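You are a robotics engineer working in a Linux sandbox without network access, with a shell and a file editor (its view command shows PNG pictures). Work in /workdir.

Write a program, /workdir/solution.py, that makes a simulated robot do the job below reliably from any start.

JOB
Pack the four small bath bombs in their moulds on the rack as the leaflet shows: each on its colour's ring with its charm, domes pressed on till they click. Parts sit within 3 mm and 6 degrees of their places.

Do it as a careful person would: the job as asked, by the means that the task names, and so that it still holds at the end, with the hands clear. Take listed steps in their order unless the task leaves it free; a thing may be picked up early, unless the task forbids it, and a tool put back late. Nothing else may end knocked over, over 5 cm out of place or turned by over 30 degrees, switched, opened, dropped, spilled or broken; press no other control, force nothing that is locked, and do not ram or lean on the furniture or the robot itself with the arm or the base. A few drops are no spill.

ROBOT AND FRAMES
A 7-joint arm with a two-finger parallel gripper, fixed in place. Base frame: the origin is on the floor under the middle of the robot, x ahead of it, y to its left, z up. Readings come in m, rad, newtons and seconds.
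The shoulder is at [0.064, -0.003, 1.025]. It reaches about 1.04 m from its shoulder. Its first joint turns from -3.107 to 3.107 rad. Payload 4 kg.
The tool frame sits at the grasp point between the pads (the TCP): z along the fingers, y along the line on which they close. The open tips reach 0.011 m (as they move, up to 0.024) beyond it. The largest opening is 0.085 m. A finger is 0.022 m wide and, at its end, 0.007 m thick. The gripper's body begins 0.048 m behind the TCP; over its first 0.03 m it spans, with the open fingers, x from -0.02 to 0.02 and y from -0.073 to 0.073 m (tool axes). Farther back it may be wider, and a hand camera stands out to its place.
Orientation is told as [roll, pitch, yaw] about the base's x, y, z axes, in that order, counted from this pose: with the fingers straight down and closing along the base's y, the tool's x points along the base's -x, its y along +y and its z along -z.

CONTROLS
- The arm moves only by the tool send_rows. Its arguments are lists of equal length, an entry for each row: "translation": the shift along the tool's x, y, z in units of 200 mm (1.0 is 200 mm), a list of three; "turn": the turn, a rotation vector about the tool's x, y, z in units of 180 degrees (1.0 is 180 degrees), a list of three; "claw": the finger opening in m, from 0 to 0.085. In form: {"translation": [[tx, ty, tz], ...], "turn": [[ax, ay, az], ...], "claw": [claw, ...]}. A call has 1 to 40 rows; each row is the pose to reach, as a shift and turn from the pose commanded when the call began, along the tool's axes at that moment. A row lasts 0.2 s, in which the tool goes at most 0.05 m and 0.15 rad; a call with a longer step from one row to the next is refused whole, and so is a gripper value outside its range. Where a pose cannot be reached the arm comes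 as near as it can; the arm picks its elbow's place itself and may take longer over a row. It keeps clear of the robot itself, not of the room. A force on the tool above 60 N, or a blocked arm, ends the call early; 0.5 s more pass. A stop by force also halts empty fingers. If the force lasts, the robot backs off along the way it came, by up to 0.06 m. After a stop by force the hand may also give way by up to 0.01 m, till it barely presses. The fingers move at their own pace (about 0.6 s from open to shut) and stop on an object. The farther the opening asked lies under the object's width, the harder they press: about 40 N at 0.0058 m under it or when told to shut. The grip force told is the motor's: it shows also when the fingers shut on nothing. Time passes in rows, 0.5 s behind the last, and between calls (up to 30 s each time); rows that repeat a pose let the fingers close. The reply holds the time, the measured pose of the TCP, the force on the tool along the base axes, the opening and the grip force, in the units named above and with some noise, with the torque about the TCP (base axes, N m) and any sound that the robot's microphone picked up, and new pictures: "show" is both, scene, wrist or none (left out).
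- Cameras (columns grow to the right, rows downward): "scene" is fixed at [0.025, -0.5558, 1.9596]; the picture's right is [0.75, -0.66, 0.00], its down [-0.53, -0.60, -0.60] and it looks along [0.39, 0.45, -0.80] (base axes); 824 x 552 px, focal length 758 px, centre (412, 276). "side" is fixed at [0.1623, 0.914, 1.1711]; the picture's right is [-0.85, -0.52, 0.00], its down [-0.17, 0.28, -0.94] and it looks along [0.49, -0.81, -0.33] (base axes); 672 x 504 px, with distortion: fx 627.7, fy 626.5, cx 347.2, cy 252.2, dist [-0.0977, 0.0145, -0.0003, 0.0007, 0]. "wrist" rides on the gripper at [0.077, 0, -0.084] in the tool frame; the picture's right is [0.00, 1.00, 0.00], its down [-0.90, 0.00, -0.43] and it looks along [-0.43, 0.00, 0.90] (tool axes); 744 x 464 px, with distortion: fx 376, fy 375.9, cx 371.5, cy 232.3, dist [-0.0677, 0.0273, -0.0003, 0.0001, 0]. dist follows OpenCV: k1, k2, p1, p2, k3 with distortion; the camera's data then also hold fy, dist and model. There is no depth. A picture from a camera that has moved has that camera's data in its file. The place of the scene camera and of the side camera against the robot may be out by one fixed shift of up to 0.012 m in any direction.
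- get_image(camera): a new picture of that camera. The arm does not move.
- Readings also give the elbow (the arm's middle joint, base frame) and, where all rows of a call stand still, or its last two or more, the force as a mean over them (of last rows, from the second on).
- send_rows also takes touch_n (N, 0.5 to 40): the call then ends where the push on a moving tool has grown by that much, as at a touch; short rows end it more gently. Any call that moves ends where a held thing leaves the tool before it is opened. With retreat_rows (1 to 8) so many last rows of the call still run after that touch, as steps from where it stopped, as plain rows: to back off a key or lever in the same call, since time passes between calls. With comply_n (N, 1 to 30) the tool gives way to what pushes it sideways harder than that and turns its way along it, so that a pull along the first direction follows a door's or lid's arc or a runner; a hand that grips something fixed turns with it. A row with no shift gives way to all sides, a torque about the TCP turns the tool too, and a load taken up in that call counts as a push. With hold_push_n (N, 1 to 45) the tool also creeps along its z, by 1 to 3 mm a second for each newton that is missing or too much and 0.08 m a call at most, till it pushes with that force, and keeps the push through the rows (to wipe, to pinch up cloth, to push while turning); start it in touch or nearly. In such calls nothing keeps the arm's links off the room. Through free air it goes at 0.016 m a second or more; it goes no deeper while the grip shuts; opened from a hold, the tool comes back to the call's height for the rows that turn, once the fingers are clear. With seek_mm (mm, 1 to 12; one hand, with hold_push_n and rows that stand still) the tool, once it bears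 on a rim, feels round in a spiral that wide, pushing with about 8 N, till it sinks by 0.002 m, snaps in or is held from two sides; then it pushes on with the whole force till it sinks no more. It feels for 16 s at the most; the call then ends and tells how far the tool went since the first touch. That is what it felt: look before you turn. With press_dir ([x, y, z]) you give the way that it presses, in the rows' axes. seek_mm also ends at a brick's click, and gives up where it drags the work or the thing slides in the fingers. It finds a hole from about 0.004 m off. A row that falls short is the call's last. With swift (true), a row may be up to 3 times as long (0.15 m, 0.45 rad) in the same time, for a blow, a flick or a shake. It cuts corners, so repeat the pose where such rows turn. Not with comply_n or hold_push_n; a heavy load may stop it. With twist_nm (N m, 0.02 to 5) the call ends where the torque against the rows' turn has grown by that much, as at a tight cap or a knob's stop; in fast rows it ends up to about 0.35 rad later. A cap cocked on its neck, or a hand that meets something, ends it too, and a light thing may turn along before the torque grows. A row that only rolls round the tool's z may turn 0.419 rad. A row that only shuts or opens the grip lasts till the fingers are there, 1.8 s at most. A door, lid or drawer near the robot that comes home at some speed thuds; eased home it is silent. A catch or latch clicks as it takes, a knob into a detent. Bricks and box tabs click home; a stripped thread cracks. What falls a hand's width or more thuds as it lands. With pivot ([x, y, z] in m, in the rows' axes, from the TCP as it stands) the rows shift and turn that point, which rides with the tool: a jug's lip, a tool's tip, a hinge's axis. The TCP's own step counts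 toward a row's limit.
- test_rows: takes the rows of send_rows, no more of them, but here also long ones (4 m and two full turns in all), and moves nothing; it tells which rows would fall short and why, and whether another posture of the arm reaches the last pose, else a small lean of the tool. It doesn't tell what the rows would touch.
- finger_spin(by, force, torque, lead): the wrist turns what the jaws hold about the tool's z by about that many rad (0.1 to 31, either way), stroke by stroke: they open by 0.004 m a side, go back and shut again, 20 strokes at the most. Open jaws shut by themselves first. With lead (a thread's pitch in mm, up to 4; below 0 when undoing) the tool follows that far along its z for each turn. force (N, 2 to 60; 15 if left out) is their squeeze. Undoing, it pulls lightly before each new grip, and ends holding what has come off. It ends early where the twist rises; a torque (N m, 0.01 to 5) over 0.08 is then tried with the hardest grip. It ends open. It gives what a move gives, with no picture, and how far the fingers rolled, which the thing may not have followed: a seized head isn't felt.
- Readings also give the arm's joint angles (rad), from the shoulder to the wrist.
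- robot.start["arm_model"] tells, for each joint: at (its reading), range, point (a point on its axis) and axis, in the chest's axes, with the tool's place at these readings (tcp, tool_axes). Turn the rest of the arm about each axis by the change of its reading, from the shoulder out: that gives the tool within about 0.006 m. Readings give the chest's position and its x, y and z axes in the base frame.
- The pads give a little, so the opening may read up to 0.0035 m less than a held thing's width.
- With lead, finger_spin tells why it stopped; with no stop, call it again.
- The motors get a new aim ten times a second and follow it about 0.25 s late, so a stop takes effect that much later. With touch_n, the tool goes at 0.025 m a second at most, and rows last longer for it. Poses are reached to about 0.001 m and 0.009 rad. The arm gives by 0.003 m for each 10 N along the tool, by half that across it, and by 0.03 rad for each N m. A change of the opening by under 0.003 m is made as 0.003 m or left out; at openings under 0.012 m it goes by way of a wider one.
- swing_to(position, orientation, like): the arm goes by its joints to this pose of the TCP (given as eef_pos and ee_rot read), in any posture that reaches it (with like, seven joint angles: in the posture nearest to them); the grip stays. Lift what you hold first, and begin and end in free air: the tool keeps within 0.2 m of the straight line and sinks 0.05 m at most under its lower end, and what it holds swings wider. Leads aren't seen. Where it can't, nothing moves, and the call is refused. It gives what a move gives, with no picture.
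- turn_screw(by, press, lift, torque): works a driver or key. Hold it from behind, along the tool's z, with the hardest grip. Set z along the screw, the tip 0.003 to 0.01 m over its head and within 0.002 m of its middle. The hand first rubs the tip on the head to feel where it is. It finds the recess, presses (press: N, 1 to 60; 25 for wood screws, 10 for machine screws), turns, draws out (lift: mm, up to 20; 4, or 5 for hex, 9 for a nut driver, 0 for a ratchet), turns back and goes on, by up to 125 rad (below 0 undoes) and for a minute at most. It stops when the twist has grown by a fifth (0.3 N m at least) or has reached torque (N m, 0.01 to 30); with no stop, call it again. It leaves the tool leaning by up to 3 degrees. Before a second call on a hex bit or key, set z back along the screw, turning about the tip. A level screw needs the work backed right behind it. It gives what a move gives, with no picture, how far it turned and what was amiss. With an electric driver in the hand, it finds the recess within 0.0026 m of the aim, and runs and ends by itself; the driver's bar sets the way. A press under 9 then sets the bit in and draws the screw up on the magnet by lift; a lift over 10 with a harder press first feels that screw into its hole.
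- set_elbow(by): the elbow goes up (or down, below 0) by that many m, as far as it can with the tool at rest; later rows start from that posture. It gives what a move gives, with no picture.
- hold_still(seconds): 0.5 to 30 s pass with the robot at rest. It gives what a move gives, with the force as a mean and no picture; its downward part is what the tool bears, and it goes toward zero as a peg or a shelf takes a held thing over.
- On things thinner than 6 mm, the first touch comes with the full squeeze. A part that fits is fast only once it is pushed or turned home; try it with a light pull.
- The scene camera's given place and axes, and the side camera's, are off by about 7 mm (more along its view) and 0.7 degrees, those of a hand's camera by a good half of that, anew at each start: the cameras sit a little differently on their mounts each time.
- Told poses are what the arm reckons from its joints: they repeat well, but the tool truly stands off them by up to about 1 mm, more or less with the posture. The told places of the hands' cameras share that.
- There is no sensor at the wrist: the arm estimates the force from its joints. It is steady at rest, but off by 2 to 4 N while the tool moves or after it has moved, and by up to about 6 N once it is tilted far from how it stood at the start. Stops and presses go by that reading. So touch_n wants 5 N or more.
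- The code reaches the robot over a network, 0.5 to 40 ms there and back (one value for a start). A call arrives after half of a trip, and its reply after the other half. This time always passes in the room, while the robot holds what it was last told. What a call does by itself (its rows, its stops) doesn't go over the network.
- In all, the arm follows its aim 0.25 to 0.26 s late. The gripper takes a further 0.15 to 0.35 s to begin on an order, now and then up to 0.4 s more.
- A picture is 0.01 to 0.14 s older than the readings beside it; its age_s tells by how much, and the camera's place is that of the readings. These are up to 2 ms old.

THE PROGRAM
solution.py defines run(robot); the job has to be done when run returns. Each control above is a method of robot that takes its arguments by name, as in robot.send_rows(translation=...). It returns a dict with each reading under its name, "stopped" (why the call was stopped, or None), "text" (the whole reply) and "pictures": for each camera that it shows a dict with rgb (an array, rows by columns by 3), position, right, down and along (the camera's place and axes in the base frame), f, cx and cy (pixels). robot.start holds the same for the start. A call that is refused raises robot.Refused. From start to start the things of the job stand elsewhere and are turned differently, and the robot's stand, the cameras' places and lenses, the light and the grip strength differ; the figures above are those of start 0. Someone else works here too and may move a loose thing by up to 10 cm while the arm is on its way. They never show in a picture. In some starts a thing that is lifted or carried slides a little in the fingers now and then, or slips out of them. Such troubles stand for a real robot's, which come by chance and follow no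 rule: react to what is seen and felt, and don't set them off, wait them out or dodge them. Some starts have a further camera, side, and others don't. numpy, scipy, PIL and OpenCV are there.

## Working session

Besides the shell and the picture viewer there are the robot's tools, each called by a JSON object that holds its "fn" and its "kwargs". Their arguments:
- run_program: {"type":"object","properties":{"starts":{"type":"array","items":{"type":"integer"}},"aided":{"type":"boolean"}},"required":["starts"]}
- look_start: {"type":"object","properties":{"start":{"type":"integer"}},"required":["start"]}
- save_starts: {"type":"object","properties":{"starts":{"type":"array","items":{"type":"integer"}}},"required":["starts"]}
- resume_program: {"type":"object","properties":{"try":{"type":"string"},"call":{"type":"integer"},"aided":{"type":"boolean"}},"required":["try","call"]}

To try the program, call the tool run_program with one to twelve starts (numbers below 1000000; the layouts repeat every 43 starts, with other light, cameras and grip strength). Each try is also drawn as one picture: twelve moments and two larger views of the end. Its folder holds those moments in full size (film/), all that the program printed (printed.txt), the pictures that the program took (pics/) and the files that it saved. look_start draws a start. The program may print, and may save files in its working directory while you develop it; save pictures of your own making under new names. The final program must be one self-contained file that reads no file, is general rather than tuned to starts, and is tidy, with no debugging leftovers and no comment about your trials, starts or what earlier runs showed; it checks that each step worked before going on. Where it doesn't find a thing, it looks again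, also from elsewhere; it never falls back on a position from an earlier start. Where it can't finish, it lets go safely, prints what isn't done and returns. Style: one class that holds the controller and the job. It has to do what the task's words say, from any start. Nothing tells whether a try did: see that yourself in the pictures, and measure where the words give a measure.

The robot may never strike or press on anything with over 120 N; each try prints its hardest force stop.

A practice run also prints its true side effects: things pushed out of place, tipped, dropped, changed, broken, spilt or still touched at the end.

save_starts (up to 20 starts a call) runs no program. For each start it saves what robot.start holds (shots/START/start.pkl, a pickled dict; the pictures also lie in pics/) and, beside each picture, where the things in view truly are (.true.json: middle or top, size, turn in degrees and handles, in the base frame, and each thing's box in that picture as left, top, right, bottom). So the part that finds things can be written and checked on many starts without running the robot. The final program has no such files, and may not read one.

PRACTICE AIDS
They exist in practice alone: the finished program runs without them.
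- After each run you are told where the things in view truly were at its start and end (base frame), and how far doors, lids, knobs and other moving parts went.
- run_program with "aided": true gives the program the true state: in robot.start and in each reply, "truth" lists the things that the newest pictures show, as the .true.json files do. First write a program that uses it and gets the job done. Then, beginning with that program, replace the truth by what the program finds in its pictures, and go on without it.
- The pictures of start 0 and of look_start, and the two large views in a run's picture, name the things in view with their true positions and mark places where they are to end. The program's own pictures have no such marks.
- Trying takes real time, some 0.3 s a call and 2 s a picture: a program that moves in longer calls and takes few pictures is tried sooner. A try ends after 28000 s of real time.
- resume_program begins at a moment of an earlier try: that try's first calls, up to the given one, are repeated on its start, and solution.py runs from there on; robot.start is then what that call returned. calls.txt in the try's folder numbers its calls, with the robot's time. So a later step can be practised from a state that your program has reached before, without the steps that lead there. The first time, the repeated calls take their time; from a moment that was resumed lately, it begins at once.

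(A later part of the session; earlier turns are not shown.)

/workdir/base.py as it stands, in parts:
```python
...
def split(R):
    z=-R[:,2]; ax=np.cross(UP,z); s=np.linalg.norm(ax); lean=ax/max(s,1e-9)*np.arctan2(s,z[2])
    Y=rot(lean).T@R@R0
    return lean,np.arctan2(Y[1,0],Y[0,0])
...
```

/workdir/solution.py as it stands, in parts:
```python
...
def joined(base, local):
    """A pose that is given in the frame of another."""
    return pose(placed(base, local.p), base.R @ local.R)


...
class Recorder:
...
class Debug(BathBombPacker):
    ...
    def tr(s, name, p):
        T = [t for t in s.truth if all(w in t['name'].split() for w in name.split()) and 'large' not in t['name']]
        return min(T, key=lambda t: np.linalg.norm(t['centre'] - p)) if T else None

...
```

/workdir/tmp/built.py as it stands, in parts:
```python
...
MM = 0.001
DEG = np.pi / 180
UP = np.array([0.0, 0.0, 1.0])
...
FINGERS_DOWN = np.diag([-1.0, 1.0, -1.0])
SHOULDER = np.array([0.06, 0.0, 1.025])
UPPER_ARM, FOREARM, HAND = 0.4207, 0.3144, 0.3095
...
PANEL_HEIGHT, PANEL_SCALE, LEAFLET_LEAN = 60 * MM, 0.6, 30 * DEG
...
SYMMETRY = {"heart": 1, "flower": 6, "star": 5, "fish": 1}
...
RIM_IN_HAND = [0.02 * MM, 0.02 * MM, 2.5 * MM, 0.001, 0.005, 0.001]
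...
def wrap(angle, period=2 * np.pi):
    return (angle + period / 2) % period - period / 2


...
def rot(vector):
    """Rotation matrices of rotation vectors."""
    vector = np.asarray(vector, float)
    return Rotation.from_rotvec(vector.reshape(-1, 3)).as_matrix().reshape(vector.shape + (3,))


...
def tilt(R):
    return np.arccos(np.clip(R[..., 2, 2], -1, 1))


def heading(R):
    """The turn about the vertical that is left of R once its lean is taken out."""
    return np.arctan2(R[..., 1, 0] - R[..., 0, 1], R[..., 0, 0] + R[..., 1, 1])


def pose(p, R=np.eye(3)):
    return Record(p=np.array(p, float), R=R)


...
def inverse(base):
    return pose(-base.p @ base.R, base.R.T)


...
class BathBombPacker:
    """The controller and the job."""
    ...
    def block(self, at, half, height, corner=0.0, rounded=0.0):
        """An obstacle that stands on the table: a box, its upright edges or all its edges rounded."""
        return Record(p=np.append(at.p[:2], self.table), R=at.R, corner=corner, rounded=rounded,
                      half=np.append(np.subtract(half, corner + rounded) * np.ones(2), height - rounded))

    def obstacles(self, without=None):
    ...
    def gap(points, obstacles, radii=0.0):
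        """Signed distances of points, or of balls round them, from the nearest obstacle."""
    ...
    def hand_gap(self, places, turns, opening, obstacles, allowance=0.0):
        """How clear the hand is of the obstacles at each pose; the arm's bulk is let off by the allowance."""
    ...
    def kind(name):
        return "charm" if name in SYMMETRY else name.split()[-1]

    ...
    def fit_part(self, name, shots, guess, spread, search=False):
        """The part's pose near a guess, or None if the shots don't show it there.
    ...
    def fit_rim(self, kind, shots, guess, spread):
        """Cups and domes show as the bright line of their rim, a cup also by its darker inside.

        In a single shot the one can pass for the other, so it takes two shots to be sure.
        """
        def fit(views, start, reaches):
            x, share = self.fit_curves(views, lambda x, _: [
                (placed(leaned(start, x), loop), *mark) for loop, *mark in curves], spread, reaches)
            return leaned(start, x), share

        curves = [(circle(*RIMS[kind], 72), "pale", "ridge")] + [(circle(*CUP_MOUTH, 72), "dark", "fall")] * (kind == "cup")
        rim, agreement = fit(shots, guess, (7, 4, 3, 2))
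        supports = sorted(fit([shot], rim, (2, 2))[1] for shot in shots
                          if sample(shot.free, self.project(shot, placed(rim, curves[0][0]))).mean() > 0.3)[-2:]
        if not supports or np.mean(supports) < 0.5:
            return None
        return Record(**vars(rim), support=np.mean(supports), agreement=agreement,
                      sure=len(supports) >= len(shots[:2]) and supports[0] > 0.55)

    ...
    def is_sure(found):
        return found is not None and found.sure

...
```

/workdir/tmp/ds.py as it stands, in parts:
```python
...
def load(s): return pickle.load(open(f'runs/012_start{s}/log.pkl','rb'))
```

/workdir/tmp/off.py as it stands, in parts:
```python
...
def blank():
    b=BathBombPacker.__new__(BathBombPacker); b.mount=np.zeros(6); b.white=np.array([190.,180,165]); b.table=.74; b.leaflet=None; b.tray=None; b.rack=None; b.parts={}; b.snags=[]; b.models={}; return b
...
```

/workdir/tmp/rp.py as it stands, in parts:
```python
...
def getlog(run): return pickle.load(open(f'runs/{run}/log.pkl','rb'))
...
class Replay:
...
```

```bash
cd /workdir && python - <<'EOF'
import pickle
L=pickle.load(open('runs/022_start97/log.pkl','rb'))
print([t for t in L[176][2]['truth'] if 'star' in t['name']])
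EOF
grep -h "in hand" runs/0{17,20,22}_*/printed.txt | grep -E "heart|star|fish|flower" | awk '{$1="";$2="";print}' | sed 's/support=//;s/lead=1.00//;s/misfit=//' | cut -c1-150 | sort -u | head -90; cat tmp/t11.py
```

```text
[{'name': 'orange star charm', 'centre': [0.518, 0.09, 0.832], 'size': [0.025, 0.024, 0.016], 'yaw': -87.0, 'tilt': 3, 'foot_top_z': [0.823, 0.841]}]
  in hand [-0.0,-0.1,0.1] 0.3 0.25 0.96  sure=1.00 n1 star [515.2,92.3,830.7] t0.7 y-158 | err [1.2,0.3,4.7] t12 y57
  in hand [-0.0,0.2,-0.4] 0.2 0.23 1.00  sure=1.00 n1 star [515.7,92.3,831.8] t0.1 y58 | err [-1.3,0.3,4.8] t11 y-86
  in hand [-0.1,-0.0,-0.2] 1.2 0.22 1.00  n1 flower [709.0,-143.2,831.5] t0.9 y25 | err [1.0,0.8,-0.5] t2 y-34
  in hand [-0.1,-0.1,-0.3] 2.5 0.60 0.87  n1 fish [591.3,72.7,777.5] t45.3 y178 | err [0.3,0.7,-0.5] t47 y178
  in hand [-0.1,-0.3,-0.7] 0.6 0.20 1.00  n1 flower [747.5,-98.5,830.6] t0.5 y89 | err [-0.5,0.5,-1.4] t1 y-31
  in hand [-0.1,0.2,-0.3] 1.6 0.40 0.96  n1 fish [601.5,160.3,777.5] t1.3 y39 | err [0.5,0.3,-0.5] t0 y38
  in hand [-0.1,0.5,-0.6] 0.4 0.32 1.00  n1 fish [644.9,159.8,779.0] t45.2 y165 | err [-1.1,-0.2,-1.0] t47 y170
  in hand [-0.1,0.6,-1.2] 3.3 0.53 0.95  sure=1.00 n1 star [598.7,95.5,833.0] t3.5 y129 | err [-0.3,-0.5,1.0] t1 y-15
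  in hand [-0.3,0.5,-0.2] 2.4 0.54 0.87  n1 flower [644.5,-42.4,832.5] t2.1 y-151 | err [-0.5,0.6,-0.5] t1 y90
  in hand [-0.4,-0.8,1.3] 3.6 0.69 0.85  sure=1.00 n1 heart [596.0,121.2,777.1] t44.1 y-177 | err [-1.0,0.2,-1.9] t45 y-179
  in hand [-0.5,-0.1,-1.3] 3.5 0.89 0.75  sure=1.00 n1 fish [603.0,8.4,833.1] t0.8 y-83 | err [0.0,0.4,0.1] t2 y-83
  in hand [-0.5,0.3,2.9] 10.4 0.46 0.96  sure=1.00 n1 star [430.8,454.3,773.5] t27.2 y35 | err [-1.2,3.3,0.5] t26 y-111
  in hand [-0.6,-0.1,1.5] 4.0 0.36 1.00  sure=1.00 n1 star [430.4,454.7,775.7] t37.1 y36 | err [-2.6,3.7,1.7] t29 y-112
  in hand [-0.7,-0.1,-0.1] 1.3 0.42 0.91  sure=1.00 n1 flower [581.2,-90.5,830.8] t1.5 y-149 | err [0.2,-0.5,-1.2] t1 y91
  in hand [0.0,-0.0,-0.1] 0.2 0.26 0.98  sure=1.00 n1 star [516.5,91.8,831.1] t0.3 y58 | err [-1.5,0.8,4.1] t12 y-86
  in hand [0.0,-0.0,-0.2] 1.6 0.31 1.00  sure=1.00 n1 star [564.2,-61.9,830.1] t0.6 y56 | err [1.2,-0.9,-0.9] t2 y57
  in hand [0.0,-0.1,-0.2] 1.3 0.51 0.93  sure=1.00 n1 flower [689.3,13.8,831.8] t1.4 y153 | err [0.3,0.8,-0.2] t0 y-146
  in hand [0.0,-0.1,-0.9] 0.9 0.10 1.00  sure=1.00 n1 flower [710.7,-92.4,834.1] t0.3 y151 | err [0.7,1.6,0.1] t0 y31
  in hand [0.0,-0.3,0.1] 0.3 0.23 0.98  sure=1.00 n1 star [515.7,92.4,830.8] t0.5 y58 | err [-1.3,0.4,4.8] t11 y-86
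  in hand [0.0,0.0,0.0] 0.0 0.93 0.76  sure=0.00 n1 star [498.6,107.2,780.0] t82.2 y-75 | err [-0.4,0.2,-0.0] t81 y-32
  in hand [0.0,0.0,0.0] 0.0 0.98 0.80  n1 fish [600.9,160.5,778.5] t45.2 y-19 | err [0.9,0.5,-0.5] t44 y-26
  in hand [0.0,0.0,0.0] 0.0 1.02 0.78  sure=0.00 n1 heart [601.3,97.6,831.4] t0.4 y-86 | err [0.3,0.6,-0.6] t2 y-87
  in hand [0.0,0.0,0.0] 0.0 1.08 0.69  sure=0.00 n1 fish [619.9,-96.7,831.2] t0.2 y-91 | err [0.9,-0.7,-0.8] t4 y-87
  in hand [0.0,0.0,0.0] 0.0 1.11 0.71  sure=0.00 n1 fish [714.4,-41.2,829.4] t0.3 y-90 | err [-0.6,0.8,-1.6] t2 y-87
  in hand [0.0,0.0,0.0] 0.0 1.13 0.76  sure=0.00 n1 heart [651.2,-56.1,831.4] t0.1 y-86 | err [1.2,-0.1,-0.6] t2 y-88
  in hand [0.0,0.0,0.0] 0.0 1.18 0.67  sure=0.00 n1 heart [579.5,-3.9,832.5] t0.2 y-14 | err [0.5,-0.9,1.5] t2 y-14
  in hand [0.0,0.0,0.0] 0.0 1.31 0.59  n1 heart [710.9,141.2,832.7] t0.3 y-93 | err [0.9,0.2,-0.3] t3 y-94
  in hand [0.0,0.0,0.0] 0.0 1.42 0.64  n1 heart [714.8,-58.2,831.2] t0.0 y-94 | err [0.8,-0.2,-0.8] t2 y-94
  in hand [0.0,0.0,0.0] 0.0 1.53 0.57  sure=0.00 n1 heart [579.8,-5.2,831.8] t0.2 y-89 | err [0.8,-2.2,0.8] t1 y-90
  in hand [0.0,0.0,0.0] 0.0 1.64 0.64  sure=0.00 n1 heart [800.2,46.1,830.3] t0.4 y-90 | err [-0.8,-0.9,-1.7] t2 y-89
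  in hand [0.0,0.0,0.0] 0.0 1.72 0.59  sure=0.00 n1 heart [596.9,121.1,777.8] t44.9 y-20 | err [-0.1,2.1,-1.2] t43 y-21
  in hand [0.0,0.0,0.0] 0.0 1.73 0.54  n1 fish [560.3,-43.0,831.6] t0.3 y-90 | err [-0.7,1.0,0.6] t2 y-93
  in hand [0.0,0.0,0.0] 0.0 1.80 0.59  n1 heart [746.3,-12.1,829.9] t0.4 y-91 | err [0.3,-0.1,-0.1] t1 y-91
  in hand [0.0,0.0,0.0] 0.0 1.91 0.55  sure=0.00 n1 star [499.7,-10.5,830.8] t0.1 y-16 | err [-1.3,0.5,-0.2] t2 y-87
  in hand [0.0,0.0,0.0] 0.0 2.34 0.53  sure=0.00 n1 heart [684.0,99.6,830.9] t0.4 y-87 | err [1.0,0.6,-0.1] t2 y-86
  in hand [0.0,0.0,0.0] 0.0 none heart [498.6,107.7,779.5] t90.2 y-30 | err [0.6,0.7,0.5] t90 y1
  in hand [0.0,0.0,0.0] 0.0 none heart [543.2,-47.5,831.8] t0.1 y-89 | err [0.2,-0.5,-0.2] t0 y-89
  in hand [0.0,0.0,0.0] 0.0 none heart [596.7,90.0,831.6] t0.2 y-90 | err [0.7,-2.0,0.6] t2 y-90
  in hand [0.0,0.0,0.0] 0.0 none heart [647.1,43.1,831.5] t0.2 y-90 | err [0.1,0.1,-0.5] t3 y-90
  in hand [0.0,0.0,0.0] 0.0 none heart [648.3,43.5,831.5] t0.2 y-90 | err [0.3,-0.5,-0.5] t3 y-106
  in hand [0.0,0.0,0.0] 0.0 none heart [648.7,43.6,832.0] t0.2 y45 | err [-0.3,1.6,-0.0] t0 y44
  in hand [0.0,0.0,0.0] 0.0 none heart [706.3,-13.3,830.7] t0.0 y-91 | err [1.3,-1.3,-0.3] t1 y-91
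  in hand [0.0,0.0,0.0] 0.0 none heart [707.1,-7.4,831.4] t0.2 y-89 | err [1.1,0.6,-1.6] t3 y-87
  in hand [0.0,0.0,0.0] 0.0 none heart [712.5,38.0,831.2] t0.1 y-94 | err [0.5,2.0,1.2] t5 y-91
  in hand [0.0,0.0,0.0] 0.0 none heart [746.8,42.2,831.5] t0.4 y-90 | err [-0.2,-0.8,-0.5] t1 y-89
  in hand [0.0,0.0,0.0] 0.0 none star [510.7,92.4,831.4] t0.1 y-18 | err [-0.3,-0.6,0.4] t1 y173
  in hand [0.0,0.2,-0.9] 0.9 0.12 1.00  sure=1.00 n1 flower [607.4,11.2,833.3] t1.2 y-86 | err [0.4,0.2,-0.7] t0 y154
  in hand [0.1,-0.1,0.0] 0.3 0.24 0.96  sure=1.00 n1 star [515.3,91.7,831.3] t0.4 y-158 | err [1.3,-0.3,4.3] t13 y58
  in hand [0.1,0.1,-0.6] 0.4 0.24 0.98  sure=1.00 n1 star [515.2,91.8,831.8] t0.4 y-158 | err [1.2,-0.2,4.8] t13 y58
  in hand [0.1,0.4,-0.5] 3.7 0.29 1.00  n1 flower [746.7,-45.2,832.4] t0.2 y-94 | err [-0.3,-0.2,0.4] t1 y-154
  in hand [0.2,-0.1,-1.3] 0.5 0.81 0.81  sure=1.00 n1 heart [705.2,40.9,832.2] t0.6 y-91 | err [-0.8,-0.1,0.2] t2 y-90
  in hand [0.2,-0.3,0.5] 2.7 0.23 1.00  sure=1.00 n1 fish [624.8,-93.9,830.8] t2.3 y-89 | err [-1.2,1.1,-0.2] t1 y-90
  in hand [0.2,-0.3,0.5] 3.5 0.39 1.00  n1 fish [623.4,-95.5,830.4] t3.9 y-88 | err [-0.6,0.5,-0.6] t2 y-90
  in hand [0.2,0.0,-1.8] 6.0 0.46 0.93  n1 star [629.0,-51.7,833.4] t4.0 y-90 | err [1.0,2.3,0.4] t1 y126
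  in hand [0.2,0.0,-3.3] 5.7 0.20 1.00  sure=1.00 n1 fish [496.5,-91.6,834.1] t5.1 y-87 | err [1.5,-1.6,1.1] t4 y-88
  in hand [0.2,0.0,1.3] 3.6 0.34 1.00  sure=1.00 n1 flower [704.5,-98.7,828.8] t1.5 y152 | err [-0.5,-1.7,0.8] t0 y32
  in hand [0.2,0.1,-1.3] 2.4 0.27 0.98  sure=1.00 n1 star [516.6,91.9,832.4] t2.6 y58 | err [-1.4,0.9,3.4] t8 y-86
  in hand [0.2,0.1,-1.8] 0.8 0.67 0.81  n1 fish [601.3,159.8,780.4] t43.8 y55 | err [0.3,0.8,0.4] t44 y50
  in hand [0.2,0.2,-0.0] 2.1 0.69 0.86  n1 flower [544.7,-132.3,832.0] t1.9 y-149 | err [-0.3,-0.3,0.0] t2 y91
  in hand [0.2,0.4,-3.2] 2.3 0.41 0.93  sure=1.00 n1 star [713.5,44.6,832.0] t1.3 y55 | err [-3.5,0.6,1.0] t1 y-91
  in hand [0.2,0.6,0.7] 3.8 0.72 0.83  n1 fish [602.0,159.3,776.5] t46.3 y-154 | err [0.0,1.3,0.5] t45 y-143
  in hand [0.3,-0.2,-0.7] 0.4 0.22 0.98  sure=1.00 n1 star [516.3,92.0,831.5] t0.5 y58 | err [-0.7,1.0,4.5] t11 y-86
  in hand [0.3,0.1,-0.8] 1.8 0.62 0.84  n1 fish [602.0,160.5,779.2] t43.3 y-0 | err [0.0,0.5,0.2] t44 y-1
  in hand [0.3,0.1,-1.3] 5.1 0.29 0.96  sure=1.00 n1 star [515.9,92.4,832.2] t4.8 y-158 | err [0.9,-0.6,3.2] t7 y58
  in hand [0.3,0.1,0.1] 2.5 0.59 0.96  sure=1.00 n1 fish [569.6,-149.2,831.1] t2.1 y-85 | err [-0.4,-1.2,-0.9] t5 y-86
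  in hand [0.3,0.2,-0.3] 1.4 0.25 0.96  sure=1.00 n1 star [515.3,91.2,831.6] t1.2 y-158 | err [1.3,0.2,3.6] t12 y58
  in hand [0.3,0.2,0.3] 2.1 0.58 0.86  n1 fish [620.5,-42.0,832.5] t1.4 y13 | err [-0.5,2.0,-0.5] t1 y13
  in hand [0.4,-0.0,-1.0] 3.0 0.42 0.96  n1 star [456.4,-47.9,833.7] t2.0 y125 | err [-1.6,-0.9,-0.3] t2 y-90
  in hand [0.4,-0.1,-0.4] 3.9 0.39 0.92  n1 star [622.1,-8.5,832.0] t3.3 y-159 | err [-0.9,-0.5,-0.0] t1 y-16
  in hand [0.4,-0.2,-0.3] 3.6 0.67 0.84  n1 flower [706.4,-48.0,831.7] t3.7 y-33 | err [0.4,2.0,-0.3] t1 y-154
  in hand [0.4,-0.3,-0.7] 3.0 0.17 1.00  n1 fish [624.6,-137.6,832.2] t2.8 y-95 | err [1.6,0.4,0.2] t2 y-96
  in hand [0.4,-0.5,0.2] 3.9 0.77 0.76  sure=1.00 n1 fish [617.7,-42.8,831.0] t0.7 y-87 | err [-1.3,1.2,-0.0] t3 y-87
  in hand [0.4,-0.8,-0.3] 5.9 0.31 0.98  sure=1.00 n1 flower [597.1,6.2,831.5] t5.4 y152 | err [0.1,-0.8,1.5] t2 y91
  in hand [0.4,0.1,-1.2] 1.3 0.12 1.00  n1 flower [710.1,-93.3,831.8] t1.0 y30 | err [0.1,0.7,0.8] t1 y-29
  in hand [0.4,0.4,-0.7] 0.9 0.40 0.96  n1 fish [662.1,-43.5,832.4] t0.6 y180 | err [-0.9,-0.5,0.4] t1 y-179
  in hand [0.5,-0.1,0.8] 1.3 0.44 0.93  n1 fish [622.8,-136.6,831.2] t1.1 y145 | err [0.8,1.4,-0.8] t2 y146
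  in hand [0.5,-0.2,-1.2] 3.6 0.35 0.93  n1 star [663.0,-10.2,833.9] t3.4 y126 | err [-1.0,-0.2,0.9] t3 y-89
  in hand [0.5,-0.2,-1.3] 1.5 0.28 0.96  n1 star [624.3,146.9,834.2] t1.3 y-92 | err [0.3,-0.1,1.2] t2 y-20
  in hand [0.5,0.0,-1.0] 3.3 0.81 0.83  n1 fish [621.4,-43.4,832.5] t3.1 y-93 | err [1.4,0.6,0.5] t1 y-94
  in hand [0.5,0.0,1.6] 0.6 0.36 0.94  sure=1.00 n1 flower [656.5,-141.1,829.7] t0.9 y-87 | err [0.5,-0.1,-2.3] t1 y-87
  in hand [0.5,0.1,-0.5] 2.5 0.12 1.00  n1 flower [705.1,55.4,831.6] t2.5 y26 | err [1.1,1.4,-0.4] t1 y146
  in hand [0.5,0.1,-0.8] 1.7 0.23 0.96  n1 fish [659.8,-97.1,832.1] t1.9 y-91 | err [-0.2,0.9,-0.9] t1 y-92
  in hand [0.5,0.3,-0.6] 4.7 0.55 0.92  sure=1.00 n1 star [619.8,-12.3,832.6] t4.7 y-165 | err [-1.2,0.7,-0.4] t4 y-93
  in hand [0.5,0.4,-1.3] 2.6 0.80 0.82  n1 star [559.9,44.1,832.8] t2.7 y-90 | err [-0.1,1.1,0.8] t2 y126
  in hand [0.6,0.0,-0.5] 3.6 0.35 1.00  n1 fish [619.0,60.6,831.6] t3.7 y-92 | err [1.0,-0.4,0.6] t3 y-94
  in hand [0.6,0.1,-0.4] 4.6 0.22 1.00  sure=1.00 n1 flower [801.1,-40.5,830.7] t4.5 y-29 | err [0.1,-0.5,-1.3] t2 y90
  in hand [0.6,0.1,-1.9] 11.6 0.27 0.98  sure=1.00 n1 star [516.4,91.9,833.9] t11.6 y57 | err [-1.6,1.9,1.9] t3 y-87
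  in hand [0.6,0.4,-1.0] 2.3 0.47 0.90  sure=1.00 n1 heart [583.1,-6.8,832.6] t0.3 y-90 | err [0.1,1.2,0.6] t0 y-90
  in hand [0.6,0.5,-1.1] 0.9 0.35 0.93  sure=1.00 n1 fish [522.1,6.4,833.1] t0.9 y-87 | err [1.1,0.4,0.1] t2 y-87
  in hand [0.7,-0.0,-0.5] 5.1 0.21 1.00  n1 fish [662.7,-44.4,832.5] t5.0 y-90 | err [-0.3,-1.4,0.5] t2 y-91
from tmp.rp import *
def at(run,k):
    "packer calibrated as in the run"
    import re
    t=open(f'runs/{run}/printed.txt').read(); m=re.search(r'rack (\[[^\]]*\]) (\S+) table \S+ mount (\[[^\]]*\]) white \[([^\]]*)\]',t)
    b=blank(); b.parts=[]; b.held=None; b.packed={}; b.rack=pose(np.array(eval(m[1]))/1e3,rot(UP*float(m[2])*DEG)); b.table=b.rack.p[2]-.018; b.mount=np.array(eval(m[3]))/1e3; b.white=np.array(m[4].split(),float)
    L=getlog(run); return b,[dev(b,reply(run,L,i)) for i in k]
if __name__=='__main__':
  for c,k in (('yellow',(78,79)),('pink',(90,91)),('blue',(102,103))):
    b,S=at('013_start3',k); seat=b.seat('ball',c); f=b.fit_part(c+' ball',S,seat,NEAR); print(c,(f.p-seat.p)*1e3,lean_to(f.R[:,2])/DEG,f.support)
    ims=[]
    for s in S:
        im=cv2.resize(s.raw,None,fx=5,fy=5,interpolation=cv2.INTER_CUBIC); o=(-.4,-.4)
        draw(im,s,b.ball_outline(s,f),(255,0,0),5,o); draw(im,s,placed(f,circle(HOLE_RADIUS,BALL_RADIUS)),(0,0,255),5,o)
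        u,v=(b.project(s,f.p)*5).astype(int); ims.append(np.pad(im,((400,400),(400,400),(0,0)))[v+50:v+750,u+50:u+750])
    if c!='blue': R=globals().get('R',[])+[np.hstack(ims)]
  Image.fromarray(np.vstack(R)).save('tmp/a.png')
  for k in (22,35,49,61,20,33,47,59):
    b,(s,)=at('013_start3',[k]); t=min([t for t in s.truth if 'cup' in t['name']],key=lambda t:np.linalg.norm(t['centre']-b.tool.p))
    g=pose(np.add(t['centre'],[0,.0014,0])); f=b.fit_part('cup',[s],g,NEAR); print(k,f and ((f.p-g.p).round(4)*1e3,round(tilt(f.R)/DEG,1),f.support))
```

```bash
cd /workdir && cat > tmp/v4.py <<'EOF'
# dump in-hand situations by replaying each run with its own program
from tmp.rp import *
import sys,io,contextlib,types
for run in sys.argv[1:]:
    m=types.ModuleType('m'); exec(open(f'runs/{run}/solution.py').read(),m.__dict__)
    out=[]
    class D(m.Debug):
        def see_in_hand(s,shot):
            n=s.held.part.name
            if not hasattr(s.held,'seen'):
                s.held.seen=1
                t=s.tr(n,m.joined(s.tool,s.held.pose).p)
                out.append(dict(run=run,k=len(s.robot.log)-1,name=n,shot=Record(**{**vars(shot),'maps':{}}),tool=s.tool,prior=s.held.pose,truth=t,white=s.white,rack=s.rack,table=s.table))
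            super().see_in_hand(shot)
    b=D(m.Recorder(Replay(run)))
    with contextlib.redirect_stdout(io.StringIO()):
        try: b.run()
        except BaseException as e: print(run,repr(e),file=sys.stderr)
    pickle.dump(out,open(f'tmp/hand_{run}.pkl','wb')); print(run,len(out))
EOF
R=$(ls runs | grep -E '^0(17|20|22)_'); A=$(echo "$R" | sed -n '1~2p'); B=$(echo "$R" | sed -n '2~2p')
(OMP_NUM_THREADS=1 python -m tmp.v4 $A & OMP_NUM_THREADS=1 python -m tmp.v4 $B; wait) 2>&1
```

```text
017_start10 16
017_start17 19
017_start21 11
017_start29 16
020_start20 16
020_start23 15
022_start86 16
022_start92 21
022_start95 17
017_start15 22
017_start19 18
017_start26 17
017_start8 16
020_start21 16
020_start24 17
022_start90 16
022_start93 17
022_start97 18
```

```bash
cd /workdir && cat > tmp/v5.py <<'EOF'
from tmp.rp import *
import glob
D=[d for f in sorted(glob.glob('tmp/hand_*.pkl')) for d in pickle.load(open(f,'rb'))]
def evalu(kind,spread):
    rows=[]
    for d in D:
        n=d['name']
        if BathBombPacker.kind(n)!=kind or d['truth'] is None: continue
        t=d['truth']; pr=joined(d['tool'],d['prior'])
        if np.linalg.norm(pr.p-t['centre'])>.012 or tilt(pr.R)>.3: continue
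        b=blank(); b.white=d['white']; b.rack=d['rack']; b.table=d['table']; b.tool=d['tool']
        q=d['prior']; ok=False
        if spread is not None:
            s=d['shot']; loc=Record(**{**vars(s),'eye':joined(inverse(b.tool),s.eye)})
            f=b.fit_part(n,[loc],q,spread)
            if b.is_sure(f): q=f; ok=True
        w=joined(d['tool'],q); e=(w.p-t['centre'])*1e3
        dy=wrap(heading(w.R)-t['yaw']*DEG,2*np.pi/SYMMETRY[n])/DEG if n in SYMMETRY else 0
        # tilt the part will have after the correction (approx, truth gives only its size)
        rows.append([*e,np.hypot(*e[:2]),abs(tilt(w.R)/DEG-t['tilt']),dy,ok])
    return np.array(rows)
def show(l,r): print(l.ljust(50),len(r),'used',int(r[:,6].sum()),'xy rms %.2f max %.1f'%(np.sqrt((r[:,3]**2).mean()),r[:,3].max()),'z mean %.2f sd %.2f max %.1f'%(r[:,2].mean(),r[:,2].std(),abs(r[:,2]).max()),'tilt %.1f max %.1f'%(np.sqrt((r[:,4]**2).mean()),r[:,4].max()),'yaw med %.1f p90 %.1f'%(np.median(abs(r[:,5])),np.percentile(abs(r[:,5]),90)))
if __name__=='__main__':
  for kind in('charm','ball'):
    show(kind+' prior',evalu(kind,None))
    for sp in ([.4,.3,2.5,.01,.08,.06],[.4,.3,2.5,.005,.02,.06],[.4,.3,2.5,.003,.005,.06],[.2,.15,1.5,.003,.005,.06],[.1,.1,1,.003,.005,.06],[.1,.1,.2,.003,.005,.06],[.2,.2,.2,.003,.005,.03]):
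        show(str(sp),evalu(kind,list(np.array(sp[:3])*MM)+sp[3:]))
  for kind in('cup','dome'):
    show(kind+' prior',evalu(kind,None)); show(kind,evalu(kind,RIM_IN_HAND))
EOF
python -m tmp.v5
```

```text
bash:  6202 Killed                     python -m tmp.v5
```

```bash
cd /workdir && sed -i "s/'eye':joined(inverse(b.tool),s.eye)})/'maps':{},'eye':joined(inverse(b.tool),s.eye)})/" tmp/v5.py && free -g | head -2 && python -m tmp.v5
```

```text
               total        used        free      shared  buff/cache   available
Mem:               3           0           3           0           0           3
charm prior                                        81 used 0 xy rms 1.33 max 3.6 z mean -0.46 sd 0.82 max 2.2 tilt 2.0 max 6.7 yaw med 0.8 p90 3.4
[0.4, 0.3, 2.5, 0.01, 0.08, 0.06]                  81 used 58 xy rms 1.38 max 3.5 z mean -0.01 sd 0.90 max 2.3 tilt 2.3 max 8.6 yaw med 0.6 p90 1.8
[0.4, 0.3, 2.5, 0.005, 0.02, 0.06]                 81 used 56 xy rms 1.38 max 3.6 z mean -0.07 sd 0.87 max 2.2 tilt 1.7 max 4.9 yaw med 0.6 p90 2.1
[0.4, 0.3, 2.5, 0.003, 0.005, 0.06]                81 used 56 xy rms 1.39 max 3.6 z mean -0.09 sd 0.88 max 2.3 tilt 1.9 max 6.2 yaw med 0.6 p90 2.0
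[0.2, 0.15, 1.5, 0.003, 0.005, 0.06]               81 used 55 xy rms 1.33 max 3.4 z mean -0.34 sd 0.79 max 2.6 tilt 1.9 max 6.1 yaw med 0.6 p90 1.9
[0.1, 0.1, 1, 0.003, 0.005, 0.06]                  81 used 54 xy rms 1.33 max 3.4 z mean -0.41 sd 0.80 max 2.8 tilt 1.9 max 6.1 yaw med 0.7 p90 2.1
[0.1, 0.1, 0.2, 0.003, 0.005, 0.06]                81 used 45 xy rms 1.32 max 3.6 z mean -0.46 sd 0.79 max 2.2 tilt 1.9 max 6.7 yaw med 0.7 p90 3.3
[0.2, 0.2, 0.2, 0.003, 0.005, 0.03]                81 used 50 xy rms 1.31 max 3.6 z mean -0.43 sd 0.76 max 2.2 tilt 1.9 max 6.7 yaw med 0.6 p90 2.1
ball prior                                         77 used 0 xy rms 1.24 max 2.9 z mean 0.19 sd 0.83 max 3.1 tilt 12.5 max 108.8 yaw med 0.0 p90 0.0
[0.4, 0.3, 2.5, 0.01, 0.08, 0.06]                  77 used 77 xy rms 1.18 max 2.3 z mean -0.03 sd 0.95 max 3.4 tilt 9.7 max 83.2 yaw med 0.0 p90 0.0
[0.4, 0.3, 2.5, 0.005, 0.02, 0.06]                 77 used 77 xy rms 1.18 max 2.3 z mean -0.03 sd 0.95 max 3.4 tilt 9.7 max 83.2 yaw med 0.0 p90 0.0
[0.4, 0.3, 2.5, 0.003, 0.005, 0.06]                77 used 77 xy rms 1.18 max 2.3 z mean -0.03 sd 0.95 max 3.4 tilt 9.7 max 83.2 yaw med 0.0 p90 0.0
[0.2, 0.15, 1.5, 0.003, 0.005, 0.06]               77 used 77 xy rms 1.21 max 3.3 z mean -0.09 sd 0.95 max 3.4 tilt 9.7 max 82.9 yaw med 0.0 p90 0.0
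[0.1, 0.1, 1, 0.003, 0.005, 0.06]                  77 used 76 xy rms 1.21 max 2.9 z mean -0.08 sd 0.88 max 3.0 tilt 12.5 max 108.8 yaw med 0.0 p90 0.0
[0.1, 0.1, 0.2, 0.003, 0.005, 0.06]                77 used 74 xy rms 1.21 max 2.8 z mean 0.12 sd 0.74 max 3.1 tilt 9.0 max 77.0 yaw med 0.0 p90 0.0
[0.2, 0.2, 0.2, 0.003, 0.005, 0.03]                77 used 76 xy rms 1.17 max 2.5 z mean 0.13 sd 0.73 max 3.1 tilt 9.0 max 77.4 yaw med 0.0 p90 0.0
cup prior                                          73 used 0 xy rms 1.20 max 2.7 z mean -0.02 sd 0.86 max 2.6 tilt 1.0 max 2.9 yaw med 0.0 p90 0.0
cup                                                73 used 61 xy rms 1.20 max 2.7 z mean -0.23 sd 0.86 max 2.7 tilt 0.9 max 2.4 yaw med 0.0 p90 0.0
dome prior                                         45 used 0 xy rms 1.06 max 2.2 z mean -0.15 sd 0.91 max 2.3 tilt 0.7 max 1.7 yaw med 0.0 p90 0.0
dome                                               45 used 39 xy rms 1.05 max 2.2 z mean -0.86 sd 1.13 max 3.4 tilt 0.7 max 1.7 yaw med 0.0 p90 0.0
```

```bash
cd /workdir && awk '$1>=76 && $1<=160' runs/022_start92/printed.txt | cut -c1-170 | grep -v 'guarded free' | grep -v '^ *[0-9]* *[0-9]*       ' | head -70
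```

```text
 76   238     claw 40.5 44.9 23.3
 77   243   in hand [0.5,-0.4,0.1] 6.1 support=0.63 sure=1.00 n0 pink ball [598.1,92.9,838.4] t5.6 | err [-0.9,-0.1,1.4] t2
 81   249   set down True [0.3,-0.3,1.7]
 82   251     claw 55.0 55.4 0.1
 85   260   inspect True 2 pink ball [598.0,91.5,783.1] t6.8 | err [-0.0,-0.5,0.1] t7 support=0.74 sure=1.00 n0
 85   260   misplacement pink ball 1.14 [0.8,-0.5,1.0] 6.8
 85   260   ! no plan pink ball
 87   268   inspect True 2 pink ball [597.5,91.8,783.7] t5.0 | err [-0.5,-0.2,0.7] t7 support=0.82 sure=1.00 n0
 87   268   misplacement pink ball 0.84 [0.1,-0.5,1.6] 5.0
 87   268   plan cost 9.0 w 46.0 spare 14.0 lean 3->8 seated True lift 3.0 cpu 0.3
 89   277   at grasp True [-0.2,0.6,-0.1] support=0.79 sure=1.00 n0 pink ball [597.5,91.8,783.7] t5.0 | err [-0.5,-0.2,0.7] t7
 90   279     claw 40.5 45.6 23.2
 91   282   in hand [-0.1,-0.5,0.3] 1.6 support=0.71 sure=1.00 n0 pink ball [597.2,93.0,838.2] t1.9 | err [-0.8,0.0,1.2] t2
 93   286   set down True [0.1,0.1,1.1]
 94   288     claw 55.0 55.8 0.1
 97   297   inspect True 2 pink ball [597.7,91.6,782.0] t1.1 | err [-0.3,-1.4,-0.0] t0 support=0.67 sure=1.00 n0
 97   297   misplacement pink ball 0.25 [0.7,-0.2,-0.2] 1.1
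 97   297 BRING ball yellow
 99   303   inspect True 2 yellow ball [505.1,423.8,767.2] t0.3 | err [-0.9,-1.2,0.2] t0 support=0.77 sure=1.00 n0
 99   303   plan cost 2.9 w 46.0 spare 14.0 lean 0->0 seated True lift 1.5 cpu 0.3
101   309   at grasp True [0.2,0.2,0.7] support=0.86 sure=1.00 n0 yellow ball [505.1,423.8,767.2] t0.3 | err [-0.9,-1.2,0.2] t0
102   311     claw 40.5 44.9 23.6
103   316   in hand [0.0,-0.5,-1.0] 7.7 support=0.75 sure=1.00 n0 yellow ball [597.4,6.3,840.1] t7.5 | err [-0.6,0.3,1.1] t0
105   321   set down True [-0.3,0.4,1.9]
106   322     claw 55.0 55.4 0.0
109   332   inspect True 2 yellow ball [599.1,5.5,782.0] t1.5 | err [0.1,-0.5,-0.0] t0 support=0.72 sure=1.00 n0
109   332   misplacement yellow ball 0.75 [2.1,-0.9,-0.2] 1.5
109   332   plan cost 6.3 w 46.0 spare 14.0 lean 2->0 seated True lift 1.5 cpu 0.3
111   338   at grasp True [0.0,0.1,0.3] support=0.79 sure=1.00 n0 yellow ball [599.1,5.5,782.0] t1.5 | err [0.1,-0.5,-0.0] t0
112   340     claw 40.5 44.9 23.3
113   348   rack True [-0.1,-1.2,0.0]
113   348   in hand [-0.4,-0.7,-2.0] 0.5 support=0.95 sure=1.00 n0 yellow ball [596.6,5.3,840.0] t0.4 | err [-1.4,-0.7,2.0] t1
116   354   set down True [0.9,0.5,1.7]
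117   355     claw 55.0 55.4 0.1
120   362   inspect True 2 yellow ball [597.7,5.6,783.2] t0.4 | err [-1.3,-1.4,1.2] t0 support=0.73 sure=1.00 n0
120   362   misplacement yellow ball 0.48 [1.0,0.0,1.1] 0.4
120   362 BRING ball green
122   369   inspect True 2 green ball [509.0,201.2,768.5] t0.4 | err [-1.0,-1.8,1.5] t0 support=0.82 sure=1.00 n0
122   369   plan cost 3.4 w 46.0 spare 14.0 lean 0->0 seated True lift 1.5 cpu 0.4
124   376   at grasp True [0.1,0.3,0.1] support=0.85 sure=1.00 n0 green ball [509.0,201.2,768.5] t0.4 | err [-1.0,-1.8,1.5] t0
125   378     claw 40.5 44.9 23.0
126   384   in hand [0.2,-1.0,0.7] 2.0 support=0.79 sure=1.00 n0 green ball [510.9,92.3,836.3] t2.1 | err [-1.1,-0.7,1.3] t1
128   388   set down True [0.5,0.5,1.0]
129   390     claw 55.0 55.0 0.0
132   398   inspect True 2 green ball [511.4,92.3,783.0] t0.4 | err [-0.6,-0.7,1.0] t0 support=0.66 sure=1.00 n0
132   398   misplacement green ball 0.34 [0.4,0.4,0.8] 0.4
132   398 BRING ball blue
134   404   inspect True 2 blue ball [506.2,350.1,767.2] t0.7 | err [-0.8,-0.9,0.2] t0 support=0.72 sure=1.00 n0
134   404   plan cost 4.4 w 46.0 spare 14.0 lean 1->0 seated True lift 1.5 cpu 0.3
136   410   at grasp True [0.6,-0.1,0.6] support=0.89 sure=1.00 n0 blue ball [506.2,350.1,767.2] t0.7 | err [-0.8,-0.9,0.2] t0
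137   412     claw 40.5 45.2 23.0
138   419   in hand [-0.3,-0.4,-1.1] 0.3 support=0.92 sure=1.00 n0 blue ball [510.5,5.4,839.8] t0.1 | err [-1.5,-0.6,0.8] t1
140   424   set down True [0.0,0.1,1.0]
141   426     claw 55.0 55.4 0.0
144   439   inspect True 2 blue ball [511.9,5.8,784.5] t0.8 | err [-0.1,-1.2,2.5] t0 support=0.74 sure=1.00 n0
144   439   misplacement blue ball 0.83 [0.7,-0.4,2.3] 0.8
144   439   plan cost 5.4 w 46.0 spare 14.0 lean 1->0 seated True lift 1.5 cpu 0.3
146   450   at grasp True [-0.7,0.6,-0.7] support=0.83 sure=1.00 n0 blue ball [511.9,5.8,784.5] t0.8 | err [-0.1,-1.2,2.5] t0
147   452     claw 40.5 44.9 22.9
148   456   in hand [0.7,-0.1,1.4] 2.0 support=0.95 sure=1.00 n0 blue ball [511.6,6.3,837.0] t2.2 | err [-0.4,0.3,1.0] t1
150   461   set down True [-0.1,0.5,0.9]
151   462     claw 55.0 55.0 0.2
154   476   inspect True 2 blue ball [511.3,6.1,784.3] t0.7 | err [-0.7,-0.9,2.3] t0 support=0.72 sure=1.00 n0
154   476   misplacement blue ball 0.73 [0.3,-0.3,2.2] 0.7
154   476 REVIEW ball
156   485   rack True [0.0,-0.7,0.0]
156   485   misplacement pink ball 0.28 [0.6,-0.3,0.5] 1.2
156   485   misplacement yellow ball 0.42 [1.1,-0.3,0.4] 0.1
156   485   misplacement green ball 0.15 [0.1,-0.3,-0.3] 0.6
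156   485   misplacement blue ball 0.25 [-0.6,-0.4,-0.1] 1.2
```

```bash
cd /workdir && cat > tmp/v6.py <<'EOF'
from tmp.v3 import *
import glob,re,sys
for run in [r.split('/')[-1] for g in sys.argv[1:] for r in sorted(glob.glob('runs/'+g))]:
    L=getlog(run); t=open(f'runs/{run}/printed.txt').read()
    m=re.search(r'rack (\[[^\]]*\]) (\S+) table .* leaflet (\S+)',t)
    b=blank(); b.parts=[]; b.held=None
    rack=np.array(eval(m[1]))/1e3
    lf=eval(m[3]); b.leaflet=lf and pose(np.array(lf)/1e3,rot(UP*-90*DEG)@rot([90*DEG-LEAFLET_LEAN,0,0]))
    leaf=b.obstacles()[1:]
    jug=b.block(pose(rack+[.07+.5,-.39,0]),[.5,.28],.165,.06); far=b.block(pose(rack+[.75,0,0]),[.5,1],.45); low=b.block(pose(rack+[.595,0,0]),[.5,1],.05)
    G=[];H=[]
    for k,(n,kw,r) in enumerate(L):
        if 'eef_pos' not in r: continue
        R=Ro.from_euler('xyz',r['ee_rot']).as_matrix()@FINGERS_DOWN
        w=np.array(r['eef_pos'])-HAND*R[:,2]; e=np.array(r['elbow']); s=np.linspace(0,1,15)[:,None]
        P=np.vstack([SHOULDER+(e-SHOULDER)*s,e+(w-e)*s])
        G.append([k,e[2]]+[b.gap(P,o,.055).min() for o in (leaf,[jug],[far])])
        x=rows(L,k) if k else None
        if x: H.append([k]+[b.hand_gap(*x,r['width'],o).min() for o in (leaf,[jug],[far],[low])])
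    G=np.array(G);H=np.array(H)
    print(run,'leaflet' if lf else 'NO LEAFLET','arm: elbow z %.2f'%G[:,1].min(),[(int(G[:,i].min()*1e3),int(G[G[:,i].argmin(),0])) for i in(2,3,4)],'hand',[(int(H[:,i].min()*1e3),int(H[H[:,i].argmin(),0])) for i in(1,2,3,4)])
EOF
python -m tmp.v6 '017_*' '020_*' '022_*'
```

```text
017_start10 leaflet arm: elbow z 1.11 [(94, 80), (141, 227), (116, 183)] hand [(8, 190), (-27, 225), (78, 139), (11, 25)]
017_start15 leaflet arm: elbow z 1.00 [(72, 223), (121, 267), (136, 6)] hand [(4, 222), (-36, 157), (88, 303), (0, 26)]
017_start17 leaflet arm: elbow z 1.12 [(94, 203), (134, 272), (52, 28)] hand [(5, 92), (-45, 290), (43, 29), (0, 39)]
017_start19 leaflet arm: elbow z 0.98 [(91, 26), (151, 228), (147, 224)] hand [(3, 172), (-18, 89), (90, 75), (0, 26)]
017_start21 leaflet arm: elbow z 1.12 [(103, 42), (155, 26), (130, 195)] hand [(9, 43), (-18, 28), (89, 141), (1, 26)]
017_start26 leaflet arm: elbow z 1.09 [(100, 26), (136, 237), (148, 37)] hand [(2, 200), (-24, 257), (109, 239), (1, 26)]
017_start29 leaflet arm: elbow z 1.09 [(63, 184), (123, 235), (6, 180)] hand [(16, 139), (-56, 197), (6, 181), (-6, 235)]
017_start8 leaflet arm: elbow z 1.12 [(112, 65), (134, 200), (148, 188)] hand [(15, 80), (-12, 202), (93, 87), (0, 27)]
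020_start20 leaflet arm: elbow z 0.99 [(96, 28), (138, 251), (109, 163)] hand [(6, 185), (-44, 211), (82, 164), (1, 28)]
020_start21 leaflet arm: elbow z 1.10 [(81, 158), (139, 201), (125, 290)] hand [(0, 141), (-29, 220), (34, 283), (0, 26)]
020_start23 leaflet arm: elbow z 1.01 [(59, 231), (120, 183), (26, 257)] hand [(6, 193), (-39, 52), (26, 257), (3, 48)]
020_start24 leaflet arm: elbow z 1.06 [(22, 213), (138, 300), (89, 211)] hand [(-22, 156), (-29, 156), (82, 6), (-28, 156)]
022_start86 leaflet arm: elbow z 1.11 [(72, 185), (130, 225), (96, 185)] hand [(10, 90), (-46, 243), (70, 185), (4, 40)]
022_start90 leaflet arm: elbow z 1.14 [(61, 138), (132, 199), (70, 148)] hand [(6, 87), (-54, 200), (70, 148), (1, 27)]
022_start92 leaflet arm: elbow z 1.14 [(70, 121), (136, 277), (19, 87)] hand [(0, 89), (-36, 283), (19, 88), (3, 40)]
022_start93 leaflet arm: elbow z 1.11 [(106, 28), (133, 209), (130, 147)] hand [(6, 87), (-51, 210), (92, 196), (0, 28)]
022_start95 leaflet arm: elbow z 1.11 [(139, 24), (164, 264), (169, 165)] hand [(8, 25), (6, 226), (101, 166), (11, 210)]
022_start97 leaflet arm: elbow z 1.13 [(52, 159), (136, 25), (17, 29)] hand [(5, 41), (-50, 42), (16, 29), (1, 26)]
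```

```bash
cd /workdir && awk '$1>=148 && $1<=160' runs/020_start24/printed.txt | cut -c1-170 | head -30; sed -n '155,159p' runs/020_start24/calls.txt | cut -c1-250
```

```text
148   467   ! pick failed green ball
151   478   inspect True 3 green ball [540.9,38.4,768.2] t177.7 | err [-0.1,-1.6,0.2] t168 support=0.76 sure=1.00 n0
151   478   plan cost 47.2 w 46.0 spare 14.0 lean 52->45 seated False lift 0 cpu 0.8
153   486     guarded free [0.0,0.4,-0.0] [ 3.5  2.3 -0.4]
154   488     claw 40.5 46.1 19.2
155   495   in hand [-0.8,-0.1,3.2] 158.9 support=0.52 sure=1.00 n0 green ball [543.1,65.7,821.8] t118.7 | err [1.1,-3.3,-1.2] t92
156   498     guarded TOUCH [-2.7,16.2,50.9] [ 4.  -2.4 -2.3]
156   498   set down False [-6.6,12.0,21.6]
157   500     claw 55.1 55.6 0.0
148   467   ! pick failed green ball
151   478   plan cost 47.2 w 46.0 spare 14.0 lean 52->45 seated False lift 0 cpu 0.8
156   498   set down False [-6.6,12.0,21.6]
155 495.1 s send_rows
156 498.3 s send_rows
157 500.0 s send_rows
158 502.1 s send_rows
159 504.7 s send_rows
```

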